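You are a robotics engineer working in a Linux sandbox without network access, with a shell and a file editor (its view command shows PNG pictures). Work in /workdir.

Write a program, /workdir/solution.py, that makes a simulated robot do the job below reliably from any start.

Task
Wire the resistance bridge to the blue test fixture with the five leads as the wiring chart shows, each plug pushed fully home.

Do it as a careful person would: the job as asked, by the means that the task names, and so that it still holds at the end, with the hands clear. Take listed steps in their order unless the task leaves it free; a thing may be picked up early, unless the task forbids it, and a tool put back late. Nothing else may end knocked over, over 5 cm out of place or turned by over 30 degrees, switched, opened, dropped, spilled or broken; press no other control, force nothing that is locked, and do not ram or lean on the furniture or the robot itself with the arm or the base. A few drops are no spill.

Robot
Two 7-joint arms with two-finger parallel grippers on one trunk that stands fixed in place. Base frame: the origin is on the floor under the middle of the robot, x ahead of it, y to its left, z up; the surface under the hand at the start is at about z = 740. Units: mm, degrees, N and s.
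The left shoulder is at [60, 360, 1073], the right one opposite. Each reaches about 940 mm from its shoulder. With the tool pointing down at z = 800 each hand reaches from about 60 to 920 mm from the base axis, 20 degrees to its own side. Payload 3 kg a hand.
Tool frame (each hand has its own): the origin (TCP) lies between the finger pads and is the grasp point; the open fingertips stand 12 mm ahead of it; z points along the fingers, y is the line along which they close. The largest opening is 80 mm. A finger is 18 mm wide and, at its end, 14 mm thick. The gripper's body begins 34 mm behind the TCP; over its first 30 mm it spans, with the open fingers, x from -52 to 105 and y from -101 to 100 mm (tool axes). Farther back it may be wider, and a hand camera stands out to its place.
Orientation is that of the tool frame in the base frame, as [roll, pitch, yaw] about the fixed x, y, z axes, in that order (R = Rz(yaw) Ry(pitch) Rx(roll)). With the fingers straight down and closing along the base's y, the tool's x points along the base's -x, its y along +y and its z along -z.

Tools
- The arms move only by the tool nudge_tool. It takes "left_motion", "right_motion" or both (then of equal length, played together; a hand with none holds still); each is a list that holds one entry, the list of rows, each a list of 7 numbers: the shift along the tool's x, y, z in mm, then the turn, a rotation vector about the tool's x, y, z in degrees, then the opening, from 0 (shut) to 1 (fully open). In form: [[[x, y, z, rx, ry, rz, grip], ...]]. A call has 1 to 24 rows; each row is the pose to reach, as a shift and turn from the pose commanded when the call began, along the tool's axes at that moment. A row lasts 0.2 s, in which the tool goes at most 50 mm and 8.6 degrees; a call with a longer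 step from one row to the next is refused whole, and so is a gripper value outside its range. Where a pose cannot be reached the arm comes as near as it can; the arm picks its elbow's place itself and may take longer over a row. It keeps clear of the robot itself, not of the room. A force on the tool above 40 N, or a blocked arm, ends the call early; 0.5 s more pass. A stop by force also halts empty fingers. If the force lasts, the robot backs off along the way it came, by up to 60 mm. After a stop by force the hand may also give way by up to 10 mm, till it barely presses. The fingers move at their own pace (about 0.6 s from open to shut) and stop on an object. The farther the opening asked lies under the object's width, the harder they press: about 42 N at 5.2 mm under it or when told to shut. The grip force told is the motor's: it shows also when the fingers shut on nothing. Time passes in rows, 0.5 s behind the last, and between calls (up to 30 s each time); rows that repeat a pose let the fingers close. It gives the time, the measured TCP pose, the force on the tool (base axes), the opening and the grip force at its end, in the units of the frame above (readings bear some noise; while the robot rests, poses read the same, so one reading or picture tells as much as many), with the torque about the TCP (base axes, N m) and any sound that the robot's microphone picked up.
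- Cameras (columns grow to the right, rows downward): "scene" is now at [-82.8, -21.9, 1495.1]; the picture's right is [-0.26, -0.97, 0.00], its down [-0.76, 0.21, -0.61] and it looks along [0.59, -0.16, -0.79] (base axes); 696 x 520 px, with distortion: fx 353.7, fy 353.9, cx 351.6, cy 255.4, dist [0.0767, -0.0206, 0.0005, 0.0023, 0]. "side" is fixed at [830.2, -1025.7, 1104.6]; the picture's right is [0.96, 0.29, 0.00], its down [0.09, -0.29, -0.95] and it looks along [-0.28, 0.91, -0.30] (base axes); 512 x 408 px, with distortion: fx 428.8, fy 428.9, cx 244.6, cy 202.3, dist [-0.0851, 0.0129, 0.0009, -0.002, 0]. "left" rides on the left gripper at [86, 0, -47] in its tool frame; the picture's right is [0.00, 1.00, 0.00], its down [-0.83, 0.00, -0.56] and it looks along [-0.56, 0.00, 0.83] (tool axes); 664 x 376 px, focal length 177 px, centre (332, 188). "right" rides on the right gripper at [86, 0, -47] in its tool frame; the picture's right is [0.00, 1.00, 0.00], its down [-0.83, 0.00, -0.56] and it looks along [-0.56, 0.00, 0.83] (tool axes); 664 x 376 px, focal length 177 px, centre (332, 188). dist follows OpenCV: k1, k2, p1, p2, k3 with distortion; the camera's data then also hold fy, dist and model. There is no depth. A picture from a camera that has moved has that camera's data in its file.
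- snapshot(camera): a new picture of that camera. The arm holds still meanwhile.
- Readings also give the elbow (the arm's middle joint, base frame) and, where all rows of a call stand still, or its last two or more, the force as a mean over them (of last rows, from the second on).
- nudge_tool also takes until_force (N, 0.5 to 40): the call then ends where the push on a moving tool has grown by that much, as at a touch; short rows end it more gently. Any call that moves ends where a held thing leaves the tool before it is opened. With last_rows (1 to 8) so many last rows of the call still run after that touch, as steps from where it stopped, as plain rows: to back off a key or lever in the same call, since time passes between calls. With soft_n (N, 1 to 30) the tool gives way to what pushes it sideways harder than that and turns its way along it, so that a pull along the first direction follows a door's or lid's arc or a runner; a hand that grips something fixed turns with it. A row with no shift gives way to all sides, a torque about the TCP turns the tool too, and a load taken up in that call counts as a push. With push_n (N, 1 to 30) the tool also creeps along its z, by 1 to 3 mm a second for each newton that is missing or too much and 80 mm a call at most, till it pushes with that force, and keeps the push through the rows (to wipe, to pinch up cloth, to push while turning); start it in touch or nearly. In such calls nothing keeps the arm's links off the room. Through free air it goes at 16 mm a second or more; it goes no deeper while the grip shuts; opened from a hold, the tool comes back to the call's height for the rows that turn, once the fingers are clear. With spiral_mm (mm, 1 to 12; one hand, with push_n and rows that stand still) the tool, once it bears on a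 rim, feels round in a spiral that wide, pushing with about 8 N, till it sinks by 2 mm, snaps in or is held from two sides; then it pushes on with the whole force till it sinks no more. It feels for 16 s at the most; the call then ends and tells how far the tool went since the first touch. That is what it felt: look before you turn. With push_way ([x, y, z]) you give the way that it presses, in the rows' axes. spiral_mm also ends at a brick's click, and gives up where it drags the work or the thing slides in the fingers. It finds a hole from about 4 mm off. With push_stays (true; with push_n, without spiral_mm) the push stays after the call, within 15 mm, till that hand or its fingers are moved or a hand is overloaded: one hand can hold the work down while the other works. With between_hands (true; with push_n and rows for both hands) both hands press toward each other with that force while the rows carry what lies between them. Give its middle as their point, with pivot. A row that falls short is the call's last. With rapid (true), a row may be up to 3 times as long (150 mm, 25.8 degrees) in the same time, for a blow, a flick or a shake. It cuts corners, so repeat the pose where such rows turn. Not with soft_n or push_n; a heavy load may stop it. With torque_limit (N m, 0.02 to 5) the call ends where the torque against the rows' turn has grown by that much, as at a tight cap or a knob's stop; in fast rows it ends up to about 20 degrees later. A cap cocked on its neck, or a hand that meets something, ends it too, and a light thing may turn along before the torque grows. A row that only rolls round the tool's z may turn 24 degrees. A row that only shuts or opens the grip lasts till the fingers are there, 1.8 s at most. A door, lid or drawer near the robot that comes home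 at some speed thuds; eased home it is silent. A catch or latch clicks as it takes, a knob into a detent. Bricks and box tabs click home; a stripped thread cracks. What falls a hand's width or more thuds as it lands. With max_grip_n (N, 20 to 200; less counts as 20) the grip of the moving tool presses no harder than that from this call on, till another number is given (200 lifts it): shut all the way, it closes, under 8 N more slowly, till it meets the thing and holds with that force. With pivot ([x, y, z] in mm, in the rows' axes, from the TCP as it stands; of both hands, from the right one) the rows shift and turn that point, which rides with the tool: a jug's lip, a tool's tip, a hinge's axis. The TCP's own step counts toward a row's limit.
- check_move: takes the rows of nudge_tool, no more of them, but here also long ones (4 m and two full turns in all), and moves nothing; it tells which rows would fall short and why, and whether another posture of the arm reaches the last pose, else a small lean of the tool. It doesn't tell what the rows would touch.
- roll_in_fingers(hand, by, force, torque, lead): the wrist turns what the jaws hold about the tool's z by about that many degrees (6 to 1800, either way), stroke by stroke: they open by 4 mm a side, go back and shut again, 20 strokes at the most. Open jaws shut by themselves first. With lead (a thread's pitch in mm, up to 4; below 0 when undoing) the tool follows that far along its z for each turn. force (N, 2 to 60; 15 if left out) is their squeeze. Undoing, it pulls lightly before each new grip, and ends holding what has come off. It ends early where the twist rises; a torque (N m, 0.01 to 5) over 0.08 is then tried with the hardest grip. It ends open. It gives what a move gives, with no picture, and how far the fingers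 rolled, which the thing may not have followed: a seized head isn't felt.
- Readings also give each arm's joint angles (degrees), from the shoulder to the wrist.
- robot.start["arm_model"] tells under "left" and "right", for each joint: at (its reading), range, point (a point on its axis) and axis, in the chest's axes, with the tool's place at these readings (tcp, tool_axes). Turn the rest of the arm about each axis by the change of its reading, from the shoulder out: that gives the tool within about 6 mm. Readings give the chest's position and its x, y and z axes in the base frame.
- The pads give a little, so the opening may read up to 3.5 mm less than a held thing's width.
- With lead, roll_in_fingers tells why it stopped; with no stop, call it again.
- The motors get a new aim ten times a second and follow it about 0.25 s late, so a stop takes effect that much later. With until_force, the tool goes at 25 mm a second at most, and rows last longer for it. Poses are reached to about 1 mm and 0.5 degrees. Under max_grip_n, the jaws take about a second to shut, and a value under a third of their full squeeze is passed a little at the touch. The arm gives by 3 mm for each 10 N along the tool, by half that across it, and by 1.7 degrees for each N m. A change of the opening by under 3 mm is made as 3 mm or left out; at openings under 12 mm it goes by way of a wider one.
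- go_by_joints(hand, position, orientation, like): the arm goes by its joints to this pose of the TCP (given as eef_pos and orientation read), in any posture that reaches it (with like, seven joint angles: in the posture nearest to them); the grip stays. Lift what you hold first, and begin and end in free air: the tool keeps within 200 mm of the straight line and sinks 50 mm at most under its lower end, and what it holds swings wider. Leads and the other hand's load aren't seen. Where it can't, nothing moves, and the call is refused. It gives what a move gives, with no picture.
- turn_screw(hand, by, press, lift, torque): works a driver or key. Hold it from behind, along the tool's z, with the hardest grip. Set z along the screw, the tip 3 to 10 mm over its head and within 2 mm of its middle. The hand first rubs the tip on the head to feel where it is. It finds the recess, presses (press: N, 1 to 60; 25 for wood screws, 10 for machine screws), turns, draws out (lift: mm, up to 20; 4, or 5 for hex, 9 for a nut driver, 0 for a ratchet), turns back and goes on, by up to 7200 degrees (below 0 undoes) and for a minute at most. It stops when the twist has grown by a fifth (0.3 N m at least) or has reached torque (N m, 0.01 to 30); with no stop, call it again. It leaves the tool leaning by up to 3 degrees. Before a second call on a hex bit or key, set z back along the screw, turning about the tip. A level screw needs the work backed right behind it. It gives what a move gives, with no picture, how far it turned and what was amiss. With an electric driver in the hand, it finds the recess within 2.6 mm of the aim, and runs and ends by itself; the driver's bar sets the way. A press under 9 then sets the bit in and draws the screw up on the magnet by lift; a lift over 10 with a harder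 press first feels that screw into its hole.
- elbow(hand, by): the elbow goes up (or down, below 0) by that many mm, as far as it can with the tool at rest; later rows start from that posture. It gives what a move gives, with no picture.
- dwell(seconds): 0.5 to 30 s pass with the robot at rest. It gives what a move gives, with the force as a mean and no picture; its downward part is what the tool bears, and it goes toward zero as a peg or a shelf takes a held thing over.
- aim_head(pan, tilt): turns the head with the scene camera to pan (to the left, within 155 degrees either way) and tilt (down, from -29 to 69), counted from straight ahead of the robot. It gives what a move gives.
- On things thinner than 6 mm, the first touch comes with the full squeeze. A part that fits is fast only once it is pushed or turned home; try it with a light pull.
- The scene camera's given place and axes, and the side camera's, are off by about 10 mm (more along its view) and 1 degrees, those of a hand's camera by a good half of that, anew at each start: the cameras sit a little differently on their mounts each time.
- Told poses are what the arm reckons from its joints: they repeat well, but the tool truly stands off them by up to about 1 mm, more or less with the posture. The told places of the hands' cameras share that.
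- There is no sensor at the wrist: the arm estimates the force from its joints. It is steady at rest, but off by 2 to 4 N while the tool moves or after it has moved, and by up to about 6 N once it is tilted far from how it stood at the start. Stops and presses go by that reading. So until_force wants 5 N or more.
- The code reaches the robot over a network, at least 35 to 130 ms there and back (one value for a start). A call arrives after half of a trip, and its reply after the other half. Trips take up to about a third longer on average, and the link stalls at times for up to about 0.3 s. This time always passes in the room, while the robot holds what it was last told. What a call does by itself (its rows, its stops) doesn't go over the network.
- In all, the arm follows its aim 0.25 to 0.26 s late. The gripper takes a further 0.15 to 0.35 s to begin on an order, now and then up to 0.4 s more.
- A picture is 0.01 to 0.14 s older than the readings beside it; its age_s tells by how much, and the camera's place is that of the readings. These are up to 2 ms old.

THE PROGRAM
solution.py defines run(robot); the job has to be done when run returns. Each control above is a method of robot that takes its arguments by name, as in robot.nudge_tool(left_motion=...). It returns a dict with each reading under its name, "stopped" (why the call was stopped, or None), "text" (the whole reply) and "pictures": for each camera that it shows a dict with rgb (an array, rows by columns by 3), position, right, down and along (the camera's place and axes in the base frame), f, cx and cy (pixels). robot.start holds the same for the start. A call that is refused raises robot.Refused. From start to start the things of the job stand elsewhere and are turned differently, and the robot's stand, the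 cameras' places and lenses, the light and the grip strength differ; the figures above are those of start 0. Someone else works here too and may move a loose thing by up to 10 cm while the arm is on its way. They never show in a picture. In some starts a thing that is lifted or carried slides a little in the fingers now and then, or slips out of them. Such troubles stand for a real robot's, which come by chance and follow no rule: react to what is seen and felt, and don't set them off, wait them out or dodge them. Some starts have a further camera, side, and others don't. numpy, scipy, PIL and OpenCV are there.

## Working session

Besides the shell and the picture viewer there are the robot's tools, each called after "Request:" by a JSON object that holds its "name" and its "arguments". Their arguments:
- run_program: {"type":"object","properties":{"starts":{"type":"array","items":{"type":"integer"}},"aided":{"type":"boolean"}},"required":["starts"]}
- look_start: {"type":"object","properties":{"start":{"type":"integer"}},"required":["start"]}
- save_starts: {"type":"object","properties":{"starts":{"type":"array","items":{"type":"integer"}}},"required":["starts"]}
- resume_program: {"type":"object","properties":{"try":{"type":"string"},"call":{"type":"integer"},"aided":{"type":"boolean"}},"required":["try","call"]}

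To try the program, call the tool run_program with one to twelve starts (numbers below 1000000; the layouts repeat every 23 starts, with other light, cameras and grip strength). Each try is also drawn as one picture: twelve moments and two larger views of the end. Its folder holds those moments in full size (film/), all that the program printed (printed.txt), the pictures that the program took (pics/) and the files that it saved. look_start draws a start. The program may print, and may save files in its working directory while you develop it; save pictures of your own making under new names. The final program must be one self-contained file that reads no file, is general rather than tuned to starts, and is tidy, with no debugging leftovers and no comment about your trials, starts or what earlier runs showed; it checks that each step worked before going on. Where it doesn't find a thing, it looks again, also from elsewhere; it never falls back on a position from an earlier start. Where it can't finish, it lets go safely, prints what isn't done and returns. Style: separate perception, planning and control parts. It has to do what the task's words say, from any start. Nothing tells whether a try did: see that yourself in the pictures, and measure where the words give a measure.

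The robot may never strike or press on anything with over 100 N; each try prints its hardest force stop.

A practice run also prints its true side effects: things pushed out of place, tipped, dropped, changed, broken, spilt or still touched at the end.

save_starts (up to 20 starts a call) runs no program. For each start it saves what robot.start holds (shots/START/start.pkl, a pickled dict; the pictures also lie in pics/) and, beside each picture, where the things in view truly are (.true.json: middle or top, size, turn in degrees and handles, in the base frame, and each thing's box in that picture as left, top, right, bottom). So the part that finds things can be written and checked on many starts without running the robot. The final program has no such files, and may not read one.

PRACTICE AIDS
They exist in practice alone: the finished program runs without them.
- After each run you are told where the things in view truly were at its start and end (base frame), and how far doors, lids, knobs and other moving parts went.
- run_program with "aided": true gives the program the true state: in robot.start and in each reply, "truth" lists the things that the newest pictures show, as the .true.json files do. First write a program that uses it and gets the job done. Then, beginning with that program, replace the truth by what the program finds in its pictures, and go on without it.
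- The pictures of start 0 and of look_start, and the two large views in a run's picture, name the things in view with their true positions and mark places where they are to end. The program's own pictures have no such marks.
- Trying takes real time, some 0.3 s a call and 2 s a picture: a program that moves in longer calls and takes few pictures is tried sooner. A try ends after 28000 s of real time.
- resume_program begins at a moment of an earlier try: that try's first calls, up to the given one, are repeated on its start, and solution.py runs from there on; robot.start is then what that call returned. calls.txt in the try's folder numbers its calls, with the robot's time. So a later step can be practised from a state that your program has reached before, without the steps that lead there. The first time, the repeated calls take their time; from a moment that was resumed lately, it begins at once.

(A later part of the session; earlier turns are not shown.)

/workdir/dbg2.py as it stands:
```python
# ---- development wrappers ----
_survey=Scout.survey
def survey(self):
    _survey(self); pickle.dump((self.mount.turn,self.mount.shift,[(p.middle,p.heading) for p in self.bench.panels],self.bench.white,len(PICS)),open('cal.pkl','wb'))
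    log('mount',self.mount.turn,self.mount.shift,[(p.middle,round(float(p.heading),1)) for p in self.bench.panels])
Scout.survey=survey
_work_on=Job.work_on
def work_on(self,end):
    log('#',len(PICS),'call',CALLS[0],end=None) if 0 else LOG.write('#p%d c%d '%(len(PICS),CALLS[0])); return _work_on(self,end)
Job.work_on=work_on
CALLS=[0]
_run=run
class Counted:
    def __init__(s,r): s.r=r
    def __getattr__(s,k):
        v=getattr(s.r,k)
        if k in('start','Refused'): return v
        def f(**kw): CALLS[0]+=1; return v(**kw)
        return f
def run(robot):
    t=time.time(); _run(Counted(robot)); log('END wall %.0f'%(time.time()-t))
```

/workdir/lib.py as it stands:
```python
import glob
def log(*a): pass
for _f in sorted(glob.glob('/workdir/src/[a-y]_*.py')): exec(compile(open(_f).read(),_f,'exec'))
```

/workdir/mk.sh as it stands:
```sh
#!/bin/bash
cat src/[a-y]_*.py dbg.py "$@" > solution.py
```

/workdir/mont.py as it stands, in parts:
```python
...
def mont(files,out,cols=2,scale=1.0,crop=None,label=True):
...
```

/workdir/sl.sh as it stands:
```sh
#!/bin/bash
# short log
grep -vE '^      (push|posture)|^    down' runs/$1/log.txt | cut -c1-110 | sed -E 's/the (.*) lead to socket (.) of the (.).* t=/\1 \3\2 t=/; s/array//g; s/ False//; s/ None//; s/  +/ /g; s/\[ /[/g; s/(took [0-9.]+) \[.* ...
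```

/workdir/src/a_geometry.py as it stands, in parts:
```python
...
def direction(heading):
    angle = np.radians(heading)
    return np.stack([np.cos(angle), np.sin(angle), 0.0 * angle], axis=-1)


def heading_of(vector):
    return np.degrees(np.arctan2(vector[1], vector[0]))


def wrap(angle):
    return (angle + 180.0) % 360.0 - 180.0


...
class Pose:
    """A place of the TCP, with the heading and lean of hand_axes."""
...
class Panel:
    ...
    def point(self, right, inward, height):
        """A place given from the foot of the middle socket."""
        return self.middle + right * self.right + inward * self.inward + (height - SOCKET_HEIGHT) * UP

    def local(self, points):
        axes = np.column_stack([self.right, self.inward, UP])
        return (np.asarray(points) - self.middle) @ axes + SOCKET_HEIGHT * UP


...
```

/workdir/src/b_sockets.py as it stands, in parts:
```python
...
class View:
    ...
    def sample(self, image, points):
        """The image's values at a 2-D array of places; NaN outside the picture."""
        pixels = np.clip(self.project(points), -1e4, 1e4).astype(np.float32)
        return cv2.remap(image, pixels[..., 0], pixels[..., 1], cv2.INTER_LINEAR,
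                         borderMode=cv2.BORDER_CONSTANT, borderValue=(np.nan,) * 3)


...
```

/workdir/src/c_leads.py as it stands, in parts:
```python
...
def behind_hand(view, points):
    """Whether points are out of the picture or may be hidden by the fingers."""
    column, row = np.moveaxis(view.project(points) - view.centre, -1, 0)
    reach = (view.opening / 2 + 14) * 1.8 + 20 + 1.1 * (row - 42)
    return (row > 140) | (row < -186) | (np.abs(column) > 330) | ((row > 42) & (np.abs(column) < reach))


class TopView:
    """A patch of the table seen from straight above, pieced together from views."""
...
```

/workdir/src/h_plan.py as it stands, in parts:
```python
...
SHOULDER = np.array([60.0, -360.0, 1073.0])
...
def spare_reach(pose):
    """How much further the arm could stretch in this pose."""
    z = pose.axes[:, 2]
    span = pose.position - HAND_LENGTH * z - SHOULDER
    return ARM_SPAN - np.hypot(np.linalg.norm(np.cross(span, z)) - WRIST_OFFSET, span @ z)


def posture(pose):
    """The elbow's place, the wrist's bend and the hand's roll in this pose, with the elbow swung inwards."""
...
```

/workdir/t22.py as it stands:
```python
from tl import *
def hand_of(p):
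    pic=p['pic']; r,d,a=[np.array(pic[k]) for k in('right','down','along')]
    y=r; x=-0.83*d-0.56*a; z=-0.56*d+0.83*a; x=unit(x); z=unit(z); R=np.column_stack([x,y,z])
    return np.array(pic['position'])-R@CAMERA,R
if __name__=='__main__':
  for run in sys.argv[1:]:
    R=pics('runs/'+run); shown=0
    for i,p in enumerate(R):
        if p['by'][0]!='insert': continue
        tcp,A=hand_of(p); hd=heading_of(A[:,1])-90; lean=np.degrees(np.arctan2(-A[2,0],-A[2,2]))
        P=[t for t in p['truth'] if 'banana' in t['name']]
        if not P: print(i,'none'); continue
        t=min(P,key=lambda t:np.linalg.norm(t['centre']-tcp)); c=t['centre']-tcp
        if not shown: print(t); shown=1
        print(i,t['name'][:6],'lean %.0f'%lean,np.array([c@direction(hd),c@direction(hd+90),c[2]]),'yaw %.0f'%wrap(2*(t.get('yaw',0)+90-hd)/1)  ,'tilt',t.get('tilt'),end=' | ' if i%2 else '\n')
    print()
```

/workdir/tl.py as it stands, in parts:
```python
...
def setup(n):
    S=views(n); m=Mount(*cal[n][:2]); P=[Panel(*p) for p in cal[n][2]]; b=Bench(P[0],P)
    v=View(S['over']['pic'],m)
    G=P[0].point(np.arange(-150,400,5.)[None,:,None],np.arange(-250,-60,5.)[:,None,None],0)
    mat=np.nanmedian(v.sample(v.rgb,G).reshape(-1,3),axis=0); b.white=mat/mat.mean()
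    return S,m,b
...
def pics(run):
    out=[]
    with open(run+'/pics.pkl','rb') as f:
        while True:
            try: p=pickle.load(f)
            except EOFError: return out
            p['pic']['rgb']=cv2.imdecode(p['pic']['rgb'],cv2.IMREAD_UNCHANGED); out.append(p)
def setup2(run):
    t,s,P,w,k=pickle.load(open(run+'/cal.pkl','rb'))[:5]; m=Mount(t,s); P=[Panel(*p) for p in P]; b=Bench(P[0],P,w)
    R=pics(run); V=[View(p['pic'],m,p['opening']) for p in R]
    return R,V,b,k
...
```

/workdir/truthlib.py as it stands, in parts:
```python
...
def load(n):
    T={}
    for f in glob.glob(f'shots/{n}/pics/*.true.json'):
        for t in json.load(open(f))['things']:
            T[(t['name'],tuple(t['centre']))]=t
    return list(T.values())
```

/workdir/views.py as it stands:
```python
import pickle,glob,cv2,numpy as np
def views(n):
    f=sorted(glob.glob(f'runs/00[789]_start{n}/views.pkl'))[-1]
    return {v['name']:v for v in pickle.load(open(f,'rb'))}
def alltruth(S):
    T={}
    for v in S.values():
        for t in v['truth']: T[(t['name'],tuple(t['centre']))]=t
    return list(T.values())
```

```bash
cd /workdir; ./sl.sh 017_start73 | tail -22; ls runs/017_start73 runs/017_start73/film; cat e10.py; nproc; free -g
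```

```text
#p26 c157 yellow b2 t=260|plug [-111.1, -90.5], 134, '0.89'|shift 3.0 beh -5 hd 134 lean -46 [-116.1 -90.5] [-114. , -129.7], 143|took 11.5 z0.5
#p31 c182 yellow b2 t=303|measure 0.88 -> 0.88 dip -1.2 lift 1.4|insert 0.0 hd 155 lean 27 [-102. -127.2]|FAKE -7|took 11.5 z1.2|follow 0 0.70 [-0.6 1. ] 1.4|enter 0.0 [-0.1 4.3 -0.1]|spiral [0.2 10.4 5.1] sank|rock 3.0:15.8|rock -3.0:16.6|rock 6.0:20.9|rock -5.0:23.9 
#p34 c223 red b1 t=367|measure 0.89 -> 0.88 dip -1.8 lift 1.6|insert 0.0 hd 135 lean 27 [-96. -197.1]|FAKE 0|took 11.5 z0.5|follow 0 0.59 [-1.9 2. ] 0.0|enter 0.0 [0. 2.1 0.3]|spiral [2.1 14.5 2.6] sank
#p37 c251 yellow f1 t=414|plug [328. , -107.7], -35, '0.90'|measure 0.90 -> 0.89 dip -0.5 lift -1.3|insert 3.4 hd -15 lean 26 [319.1 -109.2]|FAKE 5|took 11.5 z3.7|follow 1 0.85 [0.2 1. ] -0.7|enter 0.0 [0.4 -0.7 -0. ]|spiral [3.7 0.5 5. ]|enter 4.0 [-0.2 0.7 4.1]|spiral [2.6 1.2 8.9]|enter -4.0 [0.2 1.2 -4.8]|spiral [2.6 2.6 0.4]|MISHAP the plug didn't go home
#p45 c299 yellow f1 t=535|follow 1 0.87 [-0.5 1. ] 0.0|measure 0.90 -> 0.89 dip -2.8 lift 0.1|insert 1.0 hd -11 lean 19 [319.5 -107.3]|FAKE -5|took 11.9 z0.4|follow 1 0.82 [-0.5 0. ] 0.0|enter 0.0 [-0.5 1.6 -0.9]|spiral [0.7 7.3 3.8] sank|rock 3.0:10.2|rock -3.0:11.3|rock 6.0:12.9|rock -5.0:14.|rock 9.0:14.7|rock 0.0:18.1 SNAP
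#p49 c339 red f2 t=605|plug [322.4, -188.9], -37, '0.90'|shift 3.6 beh -20 hd 142 lean 0 [342.2 -186.3] [343. , -175.9], 138|took 2.9 z0.5
#p54 c361 red f2 t=646|measure 0.90 -> 0.89 dip -1.2 lift -0.4|insert 0.0 hd -40 lean 27 [312.9 -179.7]|FAKE 9|took 11.9 z0.4|follow 1 0.70 [-0.4 -0. ] 0.0|enter 0.0 [-0.2 -0.5 -0.2]|spiral [0.8 5.3 -5.8] sank|enter 4.0 [0.2 -0.3 3.8]|spiral [3.1 -0.2 9.1]|enter -4.0 [0.8 4.6 -5.6]|spiral [0.9 7.9 -3.4] sank|rock 3.0:9.2|rock -3.0:12.3|rock 6.0 [1.5 13.1 1. ] 30.3|rock -5.0:16.3 SNAP
#p57 c404 blue f3 t=740|measure 0.90 -> 0.89 dip -2.3 lift 1.0|insert 0.0 hd -21 lean 28 [310.9 -223.6]|FAKE -8|took 11.2 z4.4|follow 1 0.67 [-0.2 2. ] 0.0|enter 0.0 [0.7 4. 0.2]|spiral [-2.3 24.9 -5.9] sank|rock 3.0:25.5|rock -3.0:24.5|rock 6.0:25.6|rock -5.0:24.2|rock 9.0:25.7|rock 0.0:24.9|MISHAP the plug didn't go home
#p60 c446 blue f3 t=829|follow 1 0.70 [0.3 8. ] 0.0|measure 0.87 -> 0.86 dip 0.5 lift 1.0|insert 0.0 hd 16 lean 25 [326.4 -197.1]|FAKE 0|took 11.5 z0.5|follow 1 0.69 [0.2 0. ] 0.0|enter 0.0 [-0.4 11.2 1. ]
#p64 c474 black f4 t=873|plug [228.5, -115. ], -25, '0.86'|measure 0.86 -> 0.88 dip -4.2 lift -1.0|insert 5.5 beh 7 hd -26 lean 30 [221.8 -117.2]|FAKE 0|took 11.5 z7.4|width 1.4 [276.9 -83.6 114.4]|MISHAP no single plug is between the fingers
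#p71 c503 black f4 t=923|plug [254.9, -111.9], -22, '0.76'|measure 0.76 -> 0.81 dip -9.3 lift -3.3|insert 5.2 hd -22 lean 26 [245.2 -115.9]|FAKE 0|took 11.5 z|follow 1 0.48 [-2.3 -18.3] -1.2|enter 0.0 [0.1 2.6 -0.2]|spiral [-0.1 13.7 -2.5] sank|rock 3.0:15.7|rock -3.0:15.7|rock 6.0 [-0.3 16.6 -1. ] 22.1|rock -5.0:16.3|rock 9.0:18.6|rock 0.0:19.6 
#p78 c546 green f5 t=1008|plug|shift 5.7 beh 78 hd 29 lean 20 [263.7 -81.7] [301.4, -164.9], -36|MISHAP the place is out of reach
#p84 c566 green f5 t=1039|plug|shift 6.3 beh 98 hd 16 lean 20 [258.2 -95. ] [281.6, -167.9], -36|took 4.0 z0.4|shift stopped stopped in row 19 right hand: the force on the tool changed by as much as was asked; the c|MISHAP the lead is caught, or has slipped
#p90 c591 green f5 t=1083|plug|shift 5.7 beh 98 hd 31 lean 0 [244. -111.9] [265. , -179.4], -38|took 3.2 z4.6|shift stopped stopped in row 6 right hand: the force on the tool changed by as much as was asked; the co|MISHAP the lead is caught, or has slipped
#p96 c616 green f5 t=1128|plug [283.1, -66.7], -11, '0.61'|shift 5.1 beh 78 hd 2 lean 0 [236.6 -125.2] [244.7, -182.7], -40|took 2.9 z4.6
#p102 c641 green f5 t=1176|measure 0.81 -> 0.80 dip 12.2 lift 3.3|insert 0.0 hd 22 lean 13 [319.2 -152.1]|FAKE 0|took 11.5 z0.4|follow 1 0.52 [-23.8 -11.7] -8.0|enter 0.0 [0.3 -1.7 -0.3]|spiral [1.6 6.1 2.2] sank|rock 3.0:13.6|rock -3.0:15.2|rock 6.0:16.5|rock -5.0:17.6|rock 9.0:17.9|rock 0.0:19.3|MISHAP the plug didn't go home
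#p105 c692 green f5 t=1261|follow 1 0.57 [0.4 -3. ] -2.1|measure 0.77 -> 0.77 dip 12.2 lift 2.6|insert 0.0 hd 30 lean 13 [320.9 -154.1]|FAKE 0|took 11.5 z0.7|follow 1 0.54 [0.6 -2. ] -1.4|enter 0.0 [1.1 1.2 1. ]|spiral [1.5 6.8 -0.1] sank|rock 3.0:7.4|rock -3.0:8.|rock 6.0:8.3|rock -5.0:10.3|rock 9.0:11.1|rock 0.0:11.9|MISHAP the plug didn't go home
#p109 c735 green f5 t=1339|follow 1 0.57 [0.9 -5. ] -2.8|measure 0.77 -> 0.78 dip 13.3 lift 1.9|insert 0.1 hd 35 lean 3 [322.7 -153.4]|FAKE 0|took 11.5 z0.8|follow 1 0.45 [-0.1 0.9] 0.6|follow 1 0.52 [-0.3 0. ] 0.0|enter 0.0 [-0.2 7.8 -0.1]|rock 3.0:14.5|rock -3.0:14.5|rock 6.0:16.5|rock -5.0:17.4|rock 9.0:22.9|rock 0.0:24.|MISHAP the plug didn't go home
#p114 c793 green f5 t=1425|follow 1 0.55 [-1.1 0. ] -0.7|measure 0.79 -> 0.75 dip 11.0 lift 2.9|insert 0.0 hd 38 lean 14 [324.2 -156.4]|FAKE 0|took 11.9 z0.3|follow 1 0.55 [-1. 0.] -0.7|enter 0.0 [0.1 0.1 -0.2]|spiral [-0.2 7.6 2.2] sank|rock 3.0:11.7|rock -3.0 [0.2 12.8 0. ] 22.7|rock 6.0:19.|rock -5.0:20.|rock 9.0:21.6|rock 0.0:22.7|MISHAP the plug didn't go home
#p118 c845 green f5 t=1507|follow 1 0.57 [-2.2 0. ] -1.4|measure 0.77 -> 0.75 dip 12.2 lift 3.4|insert 0.3 hd 38 lean -3 [325.1 -157. ]|FAKE 0|took 11.9 z0.5|follow 1 0.26 [0.3 1.7] 1.2|follow 1 0.53 [1.3 0. ] 0.7|enter 0.0 [0.5 2.3 -0.3]|spiral [1.3 12.8 2.3] sank|rock 3.0 [1.4 13.9 2. ] 11.5|rock -3.0:15.2|rock 6.0:17.2|rock -5.0:18.1|rock 9.0:19.9|rock 0.0:20.5|MISHAP the plug didn't go home
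#p123 c897 green f5 t=1592|follow 1 0.26 [-97.1 -5.6] 20.2|measure 0.51 -> 0.29 dip 12.4 lift 6.8|insert 0.0 hd 37 lean 26 [324.6 -168.6]|FAKE 0|took 0.0 z0.6|width 0.0 [324.4 -169. 15.4]|MISHAP no single plug is between the fingers
#p126 c910 green f5 t=1617|measure 0.51 -> 0.30 dip 10.3 lift 6.2|insert 0.4 hd 26 lean 26 [324.8 -167.5]|FAKE 0|took 0.0 z0.7|width 0.0 [325.3 -167.7 15.5]|MISHAP no single plug is between the fingers|END wall 3601|
runs/017_start73:
cal.pkl
calls.txt
film
film.png
log.txt
pics
pics.pkl
printed.txt
solution.py

runs/017_start73/film:
00_0s.png
01_46s.png
02_96s.png
03_142s.png
04_232s.png
05_366s.png
06_582s.png
07_759s.png
08_936s.png
09_1095s.png
10_1348s.png
11_1642s.png
# deliberate unknown in-hand tilt
ERR=[4,-4,7,-7,0,5,-5,9,-8,0]
_ins=Handler.insert
def insert(self,action,end):
    e=ERR.pop(0) if ERR else 0
    log('   FAKE',e)
    _take=self.take
    def take(a):
        p=a.pose; lean=p.lean-e
        _take(replace(a,pose=Pose(p.position+(touch_height(lean)-touch_height(p.lean))*UP,p.heading,lean)))
        self.taken=Pose(self.taken.position,self.taken.heading,self.taken.lean+e)
    self.take=take
    try: _ins(self,action,end)
    finally: del self.take
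Handler.insert=insert
2
               total        used        free      shared  buff/cache   available
Mem:               3           0           3           0           0           3
Swap:              0           0           0
```

```bash
cd /workdir; cat mont.py; cat > t23.py <<'E'
from tl import *
run=sys.argv[1]; R,V,b,k=setup2('runs/'+run)
ims=[]
for i in map(int,sys.argv[2:]):
    top=TopView(V[i:i+4],b,(-230,-290),(560,90),1.0)
    rgb=np.zeros(top.places.shape,np.float32); near=np.full(top.seen.shape,np.inf)
    for v in V[i:i+4]:
        d=np.where(behind_hand(v,top.places),np.inf,np.linalg.norm(top.places-v.position,axis=-1))
        rgb=np.where((d<near)[...,None],np.nan_to_num(v.sample(v.rgb,top.places)),rgb); near=np.minimum(near,d)
    ims.append(rgb[::-1,:,::-1].astype(np.uint8))
cv2.imwrite('v/a.png',np.vstack(ims))
E
./mk.sh dbg2.py; python - <<'E'
import sys; sys.argv=['x']
from tl import *
for r in ('017_start76','017_start73'):
    R=pics('runs/'+r); print([i for i,p in enumerate(R) if p['by'][1]=='look_down' and i and R[i-1]['by'][1]!='look_down'], [ (i,p['by']) for i,p in enumerate(R)][48:58])
E
```

```text
import sys,cv2,numpy as np
def mont(files,out,cols=2,scale=1.0,crop=None,label=True):
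    ims=[]
    for f in files:
        i=cv2.imread(f) if isinstance(f,str) else f
        if crop: i=i[crop[1]:crop[3],crop[0]:crop[2]]
        i=cv2.resize(i,None,fx=scale,fy=scale,interpolation=cv2.INTER_CUBIC if scale>1 else cv2.INTER_AREA)
        if label and isinstance(f,str): cv2.putText(i,f.split('/')[-1][:-4],(4,14),0,.45,(0,255,255),1)
        ims.append(i)
    H=max(i.shape[0] for i in ims);W=max(i.shape[1] for i in ims)
    rows=(len(ims)+cols-1)//cols
    o=np.zeros((rows*H,cols*W,3),np.uint8)
    for k,i in enumerate(ims): o[k//cols*H:k//cols*H+i.shape[0],k%cols*W:k%cols*W+i.shape[1]]=i
    cv2.imwrite(out,o)
if __name__=='__main__':
    mont(sys.argv[4:],sys.argv[1],int(sys.argv[2]),float(sys.argv[3]))
[8, 15, 19, 23, 31, 34, 38, 42, 46, 49, 57, 64, 66, 69, 72, 75] [(48, ['insert', 'insert']), (49, ['look', 'look_down']), (50, ['look', 'look_down']), (51, ['look', 'look_down']), (52, ['look', 'look_down']), (53, ['look', 'look_down']), (54, ['look', 'look_down']), (55, ['look', 'measure']), (56, ['insert', 'insert']), (57, ['look', 'look_down'])]
[8, 15, 18, 26, 34, 37, 46, 49, 57, 61, 64, 71, 78, 106, 110, 115, 119, 124, 126] [(48, ['insert', 'insert']), (49, ['look', 'look_down']), (50, ['look', 'look_down']), (51, ['look', 'look_down']), (52, ['look', 'look_down']), (53, ['look', 'look_down']), (54, ['look', 'look_down']), (55, ['look', 'measure']), (56, ['insert', 'insert']), (57, ['look', 'look_down'])]
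```

View /workdir/runs/017_start73/film.png

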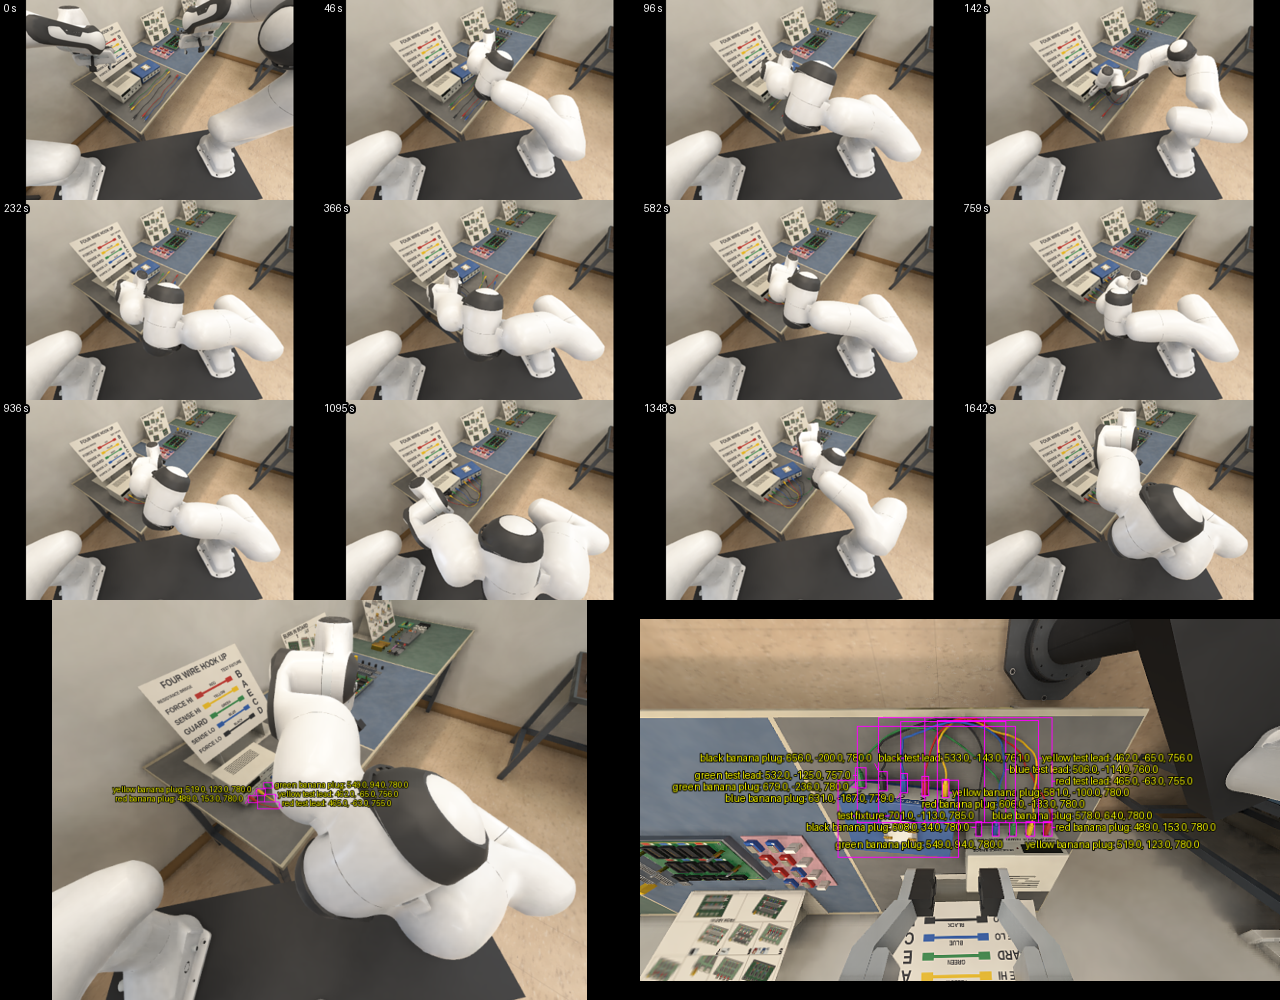

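```bash
cd /workdir; cat > t24.py <<'E'
from tl import *
for run in sys.argv[1:]:
    R,V,b,k=setup2('runs/'+run); last={}
    for i,p in enumerate(R):
        for t in p['truth']:
            if t['name'] in('test fixture','resistance bridge'):
                c=b.frame.local(np.array(t['centre']))
                if t['name'] not in last or np.linalg.norm(c-last[t['name']])>2.5:
                    print(i,'t=%.0f'%p['t'],p['by'],t['name'],c,t.get('yaw'),t.get('tilt')); last[t['name']]=c
    print()
E
python t24.py 017_start73 017_start76 017_start79; python t22.py 017_start76 | cut -c1-250
```

```text
0 t=8 ['search', 'survey'] resistance bridge [ 0.7 74.5 52.1] -45.0 0
2 t=20 ['look', 'survey'] test fixture [260.1  67.1  45.1] -53.0 0
52 t=615 ['look', 'look_down'] resistance bridge [ 1.4 78.  52.1] -45.0 0
60 t=831 ['look', 'seated'] test fixture [261.6  74.1  45.1] -54.0 0
71 t=930 ['look', 'look_down'] test fixture [258.   56.5  46.1] -55.0 0
90 t=1087 ['look', 'look_down'] test fixture [246.6  46.6  45.1] -62.0 0
96 t=1132 ['look', 'look_down'] test fixture [244.5  44.5  45.1] -63.0 0
109 t=1340 ['look', 'seated'] test fixture [245.2  41.   45.1] -65.0 0
123 t=1593 ['look', 'seated'] test fixture [254.  -48.9  45.1] -53.0 0

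0 t=8 ['search', 'survey'] resistance bridge [ 0.7 75.  51.7] -45.0 0
1 t=16 ['look', 'search'] test fixture [241.9  63.1  44.7] -45.0 0
37 t=491 ['look', 'seated'] resistance bridge [ 1.5 84.2 51.7] -47.0 0
41 t=572 ['look', 'seated'] resistance bridge [ 2.9 88.4 51.7] -48.0 0
53 t=765 ['look', 'look_down'] resistance bridge [ 2.9 91.3 51.7] -49.0 0
81 t=1140 ['look', 'look_down'] test fixture [242.6  59.5  44.7] -45.0 0
82 t=1142 ['look', 'measure'] test fixture [251.8  26.3  44.7] -45.0 0

0 t=9 ['search', 'survey'] resistance bridge [-2.9 74.7 51.7] -45.0 0
2 t=21 ['look', 'survey'] test fixture [243.2  58.3  44.7] -45.0 0
31 t=309 ['look', 'look_down'] resistance bridge [-0.8 76.8 51.7] -44.0 0
68 t=681 ['look', 'seated'] test fixture [242.4  63.2  44.7] -47.0 0
78 t=838 ['look', 'seated'] test fixture [243.1  66.7  44.7] -49.0 0
82 t=926 ['look', 'seated'] test fixture [243.8  70.3  44.7] -50.0 0
109 t=1284 ['look', 'seated'] test fixture [245.3  73.1  44.7] -48.0 0

{'name': 'black banana plug', 'centre': [560.0, -84.0, 853.0], 'size': [13.0, 13.0, 57.0], 'yaw': -45.0, 'tilt': 88, 'foot_top_z': [846.0, 861.0]}
14 black  lean 26 [ 8.3 -0.7 -9.4] yaw 1 tilt 88
17 blue b lean 27 [  8.7  -0.2 -10.2] yaw -0 tilt 85 | 22 blue b lean 26 [11.  -0.5 -6. ] yaw 39 tilt 95
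30 green  lean 25 [  7.8  -0.3 -10.2] yaw 4 tilt 77
33 yellow lean 26 [ 8.9 -1.  -9.8] yaw -1 tilt 89 | 36 red ba lean 26 [ 6.7 -0.4 -8. ] yaw -3 tilt 100
40 red ba lean 26 [  9.7  -0.6 -10.2] yaw 72 tilt 84
44 red ba lean 26 [12.  -0.9 -7.4] yaw 81 tilt 98
48 red ba lean 26 [  8.4  -0.8 -10.3] yaw -53 tilt 81
56 yellow lean 27 [ 13.7  -0.2 -10.2] yaw -1 tilt 88
68 red ba lean 9 [10.4 -1.6 -8.1] yaw -0 tilt 90
71 blue b lean 26 [ 10.4  -0.4 -10.1] yaw 6 tilt 88 | 74 black  lean 26 [10.4 -1.1 -9.9] yaw -3 tilt 84
83 green  lean 26 [11.  -0.5 -8.9] yaw -3 tilt 89 | 
```

```bash
cd /workdir; grep -iE 'posture|^#' runs/017_start76/log.txt | cut -c1-120 | head -50; echo; grep -iE 'posture|^#|SHORT' runs/015_start53/log.txt | cut -c1-140 | head -50; cat t20.py | head -50
```

```text
      posture [ 43.3 -18.2 -17.2 157.7 -21.   21.   24.6] [ 138.4 -270.5  148.5]
      POSTURE LOST [101.6 -58.9 -72.7 151.1 -78.2  59.6  60.3] [ 268.6 -473.8    7.7]
      posture [ 32.3  18.9 -17.6 128.1  32.9  23.8 -57.9] [  58.2 -204.1  135.3]
      posture [ 101.9   49.2  -73.4  129.9   75.4   56.9 -110.7] [ 22.5 -31.3  51.6]
      posture [ 135.7   72.3  -81.3  124.8   70.8   67.9 -118.1] [-18.8   7.6 -46.6]
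#p12 c32 the black lead to socket 5 of the bridge t=44
#p15 c70 the blue lead to socket 4 of the bridge t=106
      posture [ 77.5  38.1 -45.7 118.4  82.   26.5 -74.3] [ 72.4 -81.7  99.1]
#p18 c94 the blue lead to socket 4 of the bridge t=143
      POSTURE LOST [ 154.7  -55.  -109.4  119.5  129.9  -32.7 -209.6] [ 330.7 -337.3   17.2]
      posture [ 49.3  14.8  -9.1 137.1  23.9   8.8 -26.5] [ 167.9 -178.2  145.2]
#p23 c143 the green lead to socket 3 of the bridge t=220
#p28 c165 the green lead to socket 3 of the bridge t=264
#p31 c199 the yellow lead to socket 2 of the bridge t=330
      posture [ 141.7  -74.2 -104.6  123.  -107.8   46.    47.8] [ 315.3 -433.5  -49.9]
      POSTURE LOST [ 144.9  -64.8 -109.5  122.3 -103.5   37.6   50.4] [ 310.3 -411.5   -6. ]
      posture [ 68.4  15.6  -9.1 132.5 -12.8  35.3 -65. ] [ 225.6 -108.5  149.6]
      POSTURE LOST [-15.2  63.   81.  126.4 -77.3  76.3 -27.9] [ 452.8 -252.5   -1.4]
#p34 c232 the red lead to socket 1 of the bridge t=389
      posture [ 67.6  27.5 -19.7 124.6  63.5   7.4 -55.9] [ 151.5 -114.2  129. ]
#p37 c281 the red lead to socket 1 of the bridge t=483
      posture [ 120.3  -77.1 -100.3  143.3  -68.9   53.8  -49.4] [ 277.8 -512.3  -96.1]
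      POSTURE LOST [ 124.   -59.1 -103.3  145.2  -53.4   39.2  -58.1] [ 275.  -472.4   -6.4]
      posture [ 46.8  15.1  -7.1 136.6  24.6   9.1 -29.6] [ 166.2 -180.1  144.5]
#p41 c333 the red lead to socket 1 of the bridge t=569
      posture [ 130.6   46.   -83.7  151.8  105.5   52.3 -106.5] [ 39.8 -27.3  61.1]
      posture [116.9  68.6 -82.2 128.7  95.1  59.1 -58.6] [-10.7  11.3 -32.8]
#p45 c395 the red lead to socket 1 of the bridge t=685
      posture [136.3  52.1 -82.1 152.7 111.4  46.9 -87.9] [ 24.5 -11.1  36.5]
#p49 c435 the yellow lead to socket 1 of the fixture t=754
      posture [117.1  72.  -74.6 118.1 101.   49.3 -48.4] [-11.5   6.8 -29.7]
      posture [ 134.9   66.6  -79.3  125.1   66.3   63.7 -116.5] [ -8.6   4.4 -20.4]
#p57 c472 the red lead to socket 2 of the fixture t=809
      posture [  59.1   73.5  -73.9   94.    71.1   63.8 -163.9] [ -1.2  10.3 -24.3]
#p62 c495 the red lead to socket 2 of the fixture t=852
      posture [ 80.   73.7 -81.4 115.4  78.6  75.5   6.6] [ -4.3  19.7 -47.6]
      posture [  76.6   44.8  -63.1  123.    50.5   39.8 -152.9] [ 24.2 -58.8  74.8]
#p64 c511 the red lead to socket 2 of the fixture t=880
      posture [ 86.6  74.1 -75.  122.8  88.1  42.9  -9. ] [ -9.2  15.6 -41.5]
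      posture [  77.3   46.3  -64.1  122.5   51.9   41.2 -153.6] [ 22.5 -52.4  68.8]
#p66 c528 the red lead to socket 2 of the fixture t=908
      posture [ 83.6  72.7 -77.4 121.1  85.9  53.5 -15.8] [ -6.7  15.5 -39. ]
      posture [  77.    46.   -63.9  122.4   51.4   41.4 -153.4] [ 23.  -53.4  69.9]
#p69 c562 the blue lead to socket 3 of the fixture t=962
#p72 c596 the black lead to socket 4 of the fixture t=1017
      posture [  89.6   68.2  -79.7  128.6   76.4   58.8 -169. ] [ -4.   12.1 -27.5]
#p75 c634 the green lead to socket 5 of the fixture t=1085
      posture [ 70.8  72.8 -75.  103.  101.6  66.2 -81.5] [ -3.7  11.9 -27. ]
      posture [  72.1   74.4  -75.6   96.5   71.1   65.5 -154.1] [ -4.7  12.1 -31.2]
#p80 c658 the green lead to socket 5 of the fixture t=1130

      posture [-46.2 -69.3  75.1 150.9  80.5  63.3 -41.5] [ -3.4  25.9 -45.6]
      posture [-65.  -53.7 101.6 132.2  82.9  50.2 -61.7] [ 15.4 -14.4  31. ]
      posture [-93.6 -69.1 103.7 115.9  81.5  61.1 -32.1] [ -3.8   9.8 -22.9]
      posture [ -87.6  -44.9  114.   123.4   68.3   53.1 -106.7] [ 32.8 -47.5  69.3]
      posture [ -44.1  -70.9   98.5  125.4   69.9   67.5 -118.8] [-16.9   8.  -40.9]
#p12 c31 the black lead to socket 5 of the bridge t=40
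#p14 c56 the blue lead to socket 4 of the bridge t=81
      posture [-83.8 -56.7 110.8 121.8  98.6  46.9 -76.6] [ 15.9 -15.7  30.1]
#p16 c85 the green lead to socket 3 of the bridge t=122
      posture [-77.3 -57.3 109.9 123.9  99.8  45.3 -73.1] [ 16.3 -12.8  27. ]
#p21 c107 the green lead to socket 3 of the bridge t=165
#p23 c128 the yellow lead to socket 2 of the bridge t=200
      posture [-71.7 -57.1 109.6 125.4  99.9  43.5 -69.5] [ 17.8 -10.7  27.2]
#p25 c149 the red lead to socket 1 of the bridge t=235
      posture [-66.8 -56.8 110.  126.2 100.6  41.  -66.3] [19.6 -9.9 28.8]
#p27 c175 the yellow lead to socket 1 of the fixture t=274
      posture [-63.  -56.2 111.2 125.6  98.1  38.1 -60.4] [23.2 -9.4 32.5]
#p33 c195 the yellow lead to socket 1 of the fixture t=304
      posture [ -97.3  -69.7  102.   118.6   74.9   60.3 -165.9] [ -4.5  12.6 -28.3]
#p38 c218 the yellow lead to socket 1 of the fixture t=345
      posture [-105.3  -75.6   98.7  109.4   79.    77.1    2.5] [ -5.   20.9 -52. ]
#p40 c246 the red lead to socket 2 of the fixture t=393
      posture [-98.2 -48.  118.6 119.2  92.6  41.5 -83.5] [ 31.1 -46.4  64.2]
#p42 c267 the blue lead to socket 3 of the fixture t=430
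#p44 c293 the black lead to socket 4 of the fixture t=474
#p46 c314 the green lead to socket 5 of the fixture t=512
      posture [-108.1  -71.8  104.8  107.1  103.8   66.6  -85.5] [ -4.1  12.2 -26. ]
      posture [-105.8  -74.6  103.8   98.5   71.7   65.4 -154.2] [ -4.7  12.9 -33.8]
#p51 c331 the green lead to socket 5 of the fixture t=541
      posture [-108.   -76.   103.2   95.6   72.2   66.6 -154.1] [ -4.5  14.  -37.6]
#p56 c354 the green lead to socket 5 of the fixture t=586
      posture [-96.5 -75.7 102.3 120.6  81.8  52.4   5.1] [ -9.8  18.8 -51.4]
      posture [-122.4  -57.1  120.4  101.1   89.4   53.3  -87.6] [  9.1 -29.5  39.3]
from lib import *
import pickle
from scipy.spatial.transform import Rotation as Rot
np.set_printoptions(precision=0,suppress=True,linewidth=200)
st=pickle.load(open('shots/1/start.pkl','rb'))
m=st['arm_model']['right']; c=np.array(st['chest position'])
at=np.array(m['at']);rng=np.array(m['range']);pt=np.array(m['point'])+c;ax=np.array(m['axis']);ax/=np.linalg.norm(ax,axis=1)[:,None]
tcp=np.array(m['tcp'])+c;R0=np.array(m['tool_axes']).T
def fk(q):
    R=np.eye(3);t=np.zeros(3);P=[];A=[]
    Rs=Rot.from_rotvec(ax*np.radians(q-at)[:,None]).as_matrix()
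    for k in range(7):
        P.append(R@pt[k]+t);A.append(R@ax[k]); t=t+R@(pt[k]-Rs[k]@pt[k]);R=R@Rs[k]
    return R@tcp+t,R@R0,np.array(P),np.array(A)
def swivel(P):
    a=unit(P[4]-P[0]); up=unit(UP-a*a[2]); left=np.cross(up,a); e=P[3]-P[0]
    return np.degrees(np.arctan2(e@left,e@up))
def res(q,pose,sw):
    x,R,P,A=fk(q)
    return np.r_[(pose.position-x)/5,Rot.from_matrix(pose.axes@R.T).as_rotvec(degrees=True),swivel(P)-sw]
def track(q,p0,p1,s0,s1,n=25):
    out=[]
    for k in range(1,n+1):
        p=p0.towards(p1,k/n); s=s0+(s1-s0)*k/n
        r=least_squares(res,q,args=(p,s),max_nfev=12); q=r.x; out.append(q)
    return np.array(out),np.abs(r.fun).max()
def sig(q):
    x,R,P,A=fk(q); J=np.vstack([np.cross(A,x-P).T/300,A.T]); return np.linalg.svd(J)[1][-1]
if __name__=='__main__':
  for org in ([626.7,27.8,780],[555,99,780],[640,171,780],[560,-42,780]):
    fr=Panel(np.array(org,float),45.0)
    def P(u,v,z,h,l): return Pose(fr.point(u,v,z),h,l)
    home=P(0,-150,200,90,-10)
    print(org)
    for sw in (35,50,65,80):
        q0=least_squares(res,[-79,-36,124,122,30,41,-70],args=(home,sw)).x
        row=[]
        for name,p in dict(pickL=P(-130,-200,15,135,26),pickL2=P(-130,-100,15,170,26),insL=P(-84,-25,48,45,26),insR=P(84,-25,48,45,26),fixL=P(170,-25,48,55,26),fixR=P(330,-25,48,35,26),turnL=P(-130,-200,122,45,26),pickR=P(330,-200,15,-45,26),pickR2=P(300,-120,15,-10,26),pickR3=P(250,-220,15,-20,26),back=P(-110,-60,15,135,-46),rake=P(-80,-60,15,225,-46),flip=P(-50,-140,15,-45,0),flipR=P(300,-100,15,135,0),chart=P(130,30,380,45,36)).items():
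            Q,e=track(q0,home,p,sw,sw,12); q=Q[-1]
            mg=np.minimum(Q-rng[:,0],rng[:,1]-Q).min(0)
            row.append('%s q5 %d q6 %d m%d:%d%s'%(name,q[4],q[5],np.argmin(mg)+1,mg.min(),'!' if e>.5 else ''))
        print(' sw',sw,q0,' | '.join(row))
```

```bash
cd /workdir; grep -E '^    down' runs/015_start53/log.txt runs/015_start50/log.txt | sed 's/.*\(True\|False\)//' | head -40; echo;  grep -E '^    down' runs/017_start76/log.txt | sed 's/.*\(True\|False\)//'; head -40 runs/017_start76/calls.txt | cut -c1-150
```

```text
 [ -71.2  -50.1  122.2  132.6   90.5   64.7 -152.1]
 [ -73.9  -48.4  117.9  143.8   92.2   66.1 -162.7]
 [ -59.2  -81.7  112.6  110.3   65.1   54.8 -111.4]
 [ -79.5  -54.4  121.4  125.    76.3   72.6 -172.2]
 [ -77.2  -55.8  121.3  124.5   89.2   69.8 -151.2]
 [ -79.5  -51.6  118.7  137.6   94.3   66.9 -153.8]
 [-118.   -73.5  117.8  104.2  109.2   59.1  -96.1]
 [-108.3  -83.7  107.8  106.5   89.    71.1   25.6]
 [-110.3  -72.3  123.4  110.8   89.7   27.7  -12.7]
 [-104.   -82.9  115.3  114.4   95.7   38.4   -2.9]
 [-107.2  -80.3  115.6  123.9  113.2   41.2  -36.9]
 [-96.  -81.5 115.4 124.6 111.9  40.9 -30.5]
 [-106.1  -76.3  116.   110.5  104.3   49.   -58.1]
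 [-115.9  -75.2  121.8  107.1   88.    30.    -7.8]
 [ -71.3  -57.6  121.8  120.8   91.7   69.  -145.2]
 [ -69.8  -47.7  122.8  135.7   91.8   62.5 -152.4]
 [ -60.   -84.9  114.1  103.1   54.4   46.4 -111. ]
 [ -92.   -52.4  131.8  112.    70.1   68.4 -160.8]
 [-58.5 -85.1 114.6 100.1  36.7  57.9 -85.2]
 [ -95.2  -46.3  141.1  113.4   67.8   58.9 -151.2]
 [ -72.7  -51.9  122.2  129.9   90.9   65.8 -150.3]
 [-101.2  -84.5  114.4  104.9   96.7   39.4  -11.6]
 [-96.1 -83.9 114.9 116.5  93.8  39.    4. ]
 [-94.  -80.7 115.7 125.2 113.4  40.8 -33.8]
 [-95.3 -82.2 116.  111.2  94.7  37.1  -5.7]
 [-146.8  -86.3  117.    51.1   90.4   84.3   57.1]
 [-135.3  -82.7  117.7   65.8   70.8   68.5 -107. ]
 [-112.   -83.7  114.1   97.6   64.1   47.5   53.4]

 [  90.2   36.   -39.4  133.2   81.    50.2 -152.2]
 [ 137.9  -57.1 -124.9  146.4  -50.4   25.5  -77.4]
 [ 114.6   65.3  -65.4  136.4  107.9   57.9 -103.3]
 [ 120.4   79.2  -65.8  111.2   63.1   52.2 -110.8]
 [ 158.   -59.  -124.   126.1  -32.3   46.2 -106.6]
 [  53.7   32.    -7.4  126.8   59.    37.8 -143.4]
 [ 153.7  -44.2 -133.1  143.6  -41.1   14.3  -68. ]
 [ 117.1   60.   -63.6  147.9  131.4   61.6 -119. ]
 [127.   69.8 -65.8 145.2 118.9  55.6 -83. ]
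 [136.4  77.9 -60.9 147.7 146.1  47.6 -72.8]
 [ 74.5  81.  -63.3 108.8 110.2  38.  -41. ]
 [ 76.1  79.7 -70.2 114.9  88.6  67.8   3.6]
 [ 81.7  82.4 -64.1 116.4  98.8  37.1  -7.8]
 [ 78.7  80.5 -66.3 115.5  95.7  47.5 -13.4]
 [ 76.   81.2 -69.1 113.5  91.5  58.6  -8.7]
 [ 74.6  82.5 -63.6 122.3 107.5  36.3 -17.2]
 [ 84.9  82.2 -62.8 125.1 119.7  35.3 -35.8]
 [ 72.8  74.2 -62.8 110.8 104.   48.4 -62.8]
 [ 71.1  82.6 -63.4 110.9  92.7  34.8  -0.7]
1 4.7 s nudge_tool
2 6.7 s go_by_joints
3 8.5 s nudge_tool
4 8.5 s snapshot
5 10.8 s elbow
6 11.6 s nudge_tool
7 14.0 s go_by_joints
8 16.0 s nudge_tool
9 16.0 s snapshot
10 18.3 s elbow
11 20.0 s nudge_tool
12 20.1 s snapshot
13 22.3 s nudge_tool
14 22.3 s snapshot
15 24.5 s nudge_tool
16 24.5 s snapshot
17 25.7 s elbow
18 27.7 s nudge_tool
19 27.8 s snapshot
20 29.8 s nudge_tool
21 29.8 s snapshot
22 33.0 s nudge_tool
23 33.0 s snapshot
24 37.1 s nudge_tool
25 37.2 s snapshot
26 38.2 s elbow
27 40.0 s nudge_tool
28 40.0 s snapshot
29 41.8 s nudge_tool
30 41.9 s snapshot
31 43.6 s nudge_tool
32 43.7 s snapshot
33 49.3 s nudge_tool
34 49.4 s snapshot
35 52.4 s nudge_tool
36 52.5 s snapshot
37 54.8 s nudge_tool
38 57.4 s nudge_tool
39 58.1 s nudge_tool
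40 60.9 s nudge_tool
```

```bash
cd /workdir; cat lib.py truthlib.py views.py | head -60; ls shots | tr '\n' ' '; ls shots/1 shots/1/pics; python - <<'E'
import pickle
c=pickle.load(open('/workdir/cal.pkl','rb')); print(type(c), list(c)[:30] if isinstance(c,dict) else c)
E
```

```text
import glob
def log(*a): pass
for _f in sorted(glob.glob('/workdir/src/[a-y]_*.py')): exec(compile(open(_f).read(),_f,'exec'))
import json,glob,numpy as np
def load(n):
    T={}
    for f in glob.glob(f'shots/{n}/pics/*.true.json'):
        for t in json.load(open(f))['things']:
            T[(t['name'],tuple(t['centre']))]=t
    return list(T.values())
import pickle,glob,cv2,numpy as np
def views(n):
    f=sorted(glob.glob(f'runs/00[789]_start{n}/views.pkl'))[-1]
    return {v['name']:v for v in pickle.load(open(f,'rb'))}
def alltruth(S):
    T={}
    for v in S.values():
        for t in v['truth']: T[(t['name'],tuple(t['centre']))]=t
    return list(T.values())
0 1 10 11 12 13 14 15 16 17 18 19 2 20 21 22 23 24 25 3 4 5 6 7 8 9 shots/1:
pics
start.pkl

shots/1/pics:
000_left.json
000_left.png
000_left.true.json
000_right.json
000_right.png
000_right.true.json
000_scene.json
000_scene.png
000_scene.true.json
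000_side.json
000_side.png
000_side.true.json
<class 'dict'> [0, 1, 2, 3, 4, 5, 6, 7, 8, 9, 10, 11, 12, 13, 14, 15, 16, 17, 18, 19, 20, 21, 22]
```

```bash
cd /workdir; cat > t25.py <<'E'
from tl import *
for n in range(23):
    S,m,b=setup(n); T=alltruth(S)
    f=b.panels[1]; out=[]
    for lean in (26,9):
        p=Pose(f.point(84,-25,48),f.heading,lean); e=posture(p)[0]
        out.append('%4.0f (%3.0f)'%(heading_of(e-SHOULDER),spare_reach(p)))
    P=[t for t in T if 'banana' in t['name'] and b.frame.local(np.array(t['centre']))[0]>130]
    g=[]
    for t in P:
        c=np.array(t['centre'],float); hd=t.get('yaw',0)+90; hd=hd if direction(hd)@b.frame.right>0 else hd-180
        p=Pose(np.array([*(c-10*direction(hd))[:2],755]),wrap(hd),26.); g.append((t['name'][:3],int(heading_of(posture(p)[0]-SHOULDER)),int(spare_reach(p)),*np.round(b.frame.local(c)[:2]).astype(int).tolist()))
    print(n,b.frame.middle[:2],'fix',b.frame.local(f.middle)[:2],'%.0f'%(f.heading-45),out,[x for x in sorted(set(g)) if x[1]<45 or x[0]=='gre'])
E
python t25.py
```

```text
0 [555.6 -41.5] fix [253.4   3.9] -7 ['  40 (139)', '  37 (104)'] [('bla', 30, 100, 459, -112), ('blu', 36, 198, 436, -243), ('gre', 34, 87, 419, -54), ('yel', 44, 170, 369, -99)]
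1 [626.9  28. ] fix [251.3  -2.4] -3 ['  33 ( 62)', '  27 ( 26)'] [('bla', 36, 89, 400, -137), ('blu', 41, 162, 397, -242), ('gre', 21, 8, 422, -44), ('red', 38, 122, 407, -194), ('yel', 41, 83, 350, -89)]
2 [591.9  63.2] fix [256.2  25. ] 3 ['  35 ( 56)', '  29 ( 19)'] [('gre', 31, 25, 409, -26), ('yel', 44, 94, 376, -90)]
3 [625.7  98.5] fix [247.3 -28.3] -3 ['  40 ( 77)', '  34 ( 38)'] [('bla', 21, -41, 467, -32), ('gre', 38, 37, 361, -66), ('red', 30, 52, 471, -149), ('yel', 44, 73, 351, -97)]
4 [555.5  99.5] fix [248.5  -5.4] -8 ['  52 (134)', '  47 ( 94)'] [('gre', 42, 71, 425, -63)]
5 [625.9 100.8] fix [240.2 -11.1] -9 ['  42 ( 78)', '  35 ( 37)'] [('blu', 42, 129, 429, -220), ('gre', 31, 31, 427, -100), ('red', 36, 81, 442, -167), ('yel', 43, 58, 334, -43)]
6 [555.8 171.4] fix [246.7  -7.2] 0 ['  52 ( 99)', '  46 ( 60)'] [('bla', 42, 61, 457, -85), ('gre', 52, 74, 367, -67)]
7 [554.4  28.8] fix [239.9 -12.2] -0 ['  46 (142)', '  43 (106)'] [('blu', 43, 205, 439, -244), ('gre', 43, 94, 388, -44), ('red', 38, 120, 458, -130)]
8 [626.7  28.7] fix [246.5 -21.1] -0 ['  34 ( 74)', '  29 ( 39)'] [('bla', 17, 12, 475, -81), ('blu', 38, 130, 411, -204), ('gre', 31, 40, 388, -67), ('red', 43, 127, 368, -163), ('yel', 42, 112, 366, -130)]
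9 [624.5  29.3] fix [242.2 -19.4] -8 ['  38 ( 93)', '  33 ( 55)'] [('bla', 24, 42, 461, -149), ('blu', 41, 153, 396, -220), ('gre', 36, 52, 359, -76), ('yel', 42, 102, 354, -110)]
10 [590.7  -5.4] fix [245.  -17.3] -0 ['  38 (110)', '  35 ( 76)'] [('bla', 40, 133, 399, -140), ('blu', 36, 161, 433, -224), ('gre', 24, 22, 430, -21), ('red', 25, 56, 472, -96), ('yel', 40, 106, 375, -71)]
11 [624.6  99.6] fix [262.   -0.4] -10 ['  38 ( 59)', '  30 ( 19)'] [('gre', 35, 24, 373, -53), ('yel', 42, 60, 362, -89)]
12 [555.9 100.4] fix [245.4  32. ] 0 ['  46 ( 87)', '  40 ( 49)'] [('gre', 39, 38, 398, 0)]
13 [553.7 101. ] fix [259.  -10.8] -3 ['  49 (122)', '  44 ( 84)'] [('gre', 31, 9, 425, 20)]
14 [625.4 -42.3] fix [261.8  -0.5] -5 ['  27 ( 65)', '  22 ( 30)'] [('bla', 23, 62, 443, -136), ('blu', 23, 76, 456, -173), ('gre', 31, 52, 356, -39), ('red', 38, 170, 372, -233), ('yel', 38, 109, 352, -119)]
15 [590.8  -7. ] fix [258.7  30.2] -2 ['  33 ( 70)', '  28 ( 34)'] [('bla', 18, 12, 464, -31), ('gre', 42, 115, 362, -112), ('red', 33, 121, 445, -176), ('yel', 43, 136, 366, -130)]
16 [589.9  -5.8] fix [256.2 -18.1] -4 ['  37 (113)', '  34 ( 77)'] [('bla', 40, 125, 393, -128), ('gre', 33, 60, 406, -56), ('red', 43, 160, 386, -172), ('yel', 38, 100, 394, -95)]
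17 [591.1  -7.7] fix [261.2  10.6] -1 ['  33 ( 81)', '  29 ( 46)'] [('blu', 31, 102, 450, -155), ('gre', 39, 66, 348, -32), ('red', 41, 172, 403, -211)]
18 [624.2  29.9] fix [252.4 -14. ] -5 ['  35 ( 77)', '  30 ( 40)'] [('bla', 37, 94, 400, -140), ('blu', 37, 142, 428, -236), ('gre', 35, 42, 357, -44), ('red', 43, 140, 376, -181), ('yel', 37, 77, 380, -101)]
19 [555.6  29.1] fix [252.9   3.6] -0 ['  43 (120)', '  40 ( 85)'] [('gre', 34, 59, 440, -37), ('red', 38, 131, 463, -158)]
20 [555.4  27.8] fix [265.   2.] 5 ['  39 (103)', '  36 ( 70)'] [('gre', 50, 130, 347, -63), ('yel', 27, 23, 449, 13)]
21 [625.8 100.4] fix [259.8 -10.9] 8 ['  30 ( 32)', '  24 ( -3)'] [('bla', 34, 54, 431, -126), ('blu', 40, 117, 437, -211), ('gre', 33, 21, 385, -58), ('red', 35, 79, 455, -177), ('yel', 38, 53, 385, -97)]
22 [660.8  65. ] fix [242.4 -33. ] 0 ['  31 ( 47)', '  24 ( 11)'] [('bla', 33, 56, 400, -143), ('gre', 19, -43, 439, -49), ('red', 43, 110, 350, -175), ('yel', 34, 44, 368, -108)]
```

```bash
cd /workdir; python - <<'E'
import sys; sys.argv=['x']
from tl import *
def tv(run,i):
    R,V,b,k=setup2('runs/'+run)
    top=TopView(V[i:i+4],b,(-150,-290),(490,60),1.0)
    rgb=np.zeros(top.places.shape,np.float32); near=np.full(top.seen.shape,np.inf)
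    for v in V[i:i+4]:
        d=np.where(behind_hand(v,top.places),np.inf,np.linalg.norm(top.places-v.position,axis=-1))
        rgb=np.where((d<near)[...,None],np.nan_to_num(v.sample(v.rgb,top.places)),rgb); near=np.minimum(near,d)
    return rgb[::-1,:,::-1].astype(np.uint8).copy()
mont([tv('017_start76',8),tv('017_start76',50),tv('017_start76',76),tv('017_start73',38),tv('017_start73',79),tv('017_start79',47)],'v/a.png',2)
E
```

```text
(no output)
```

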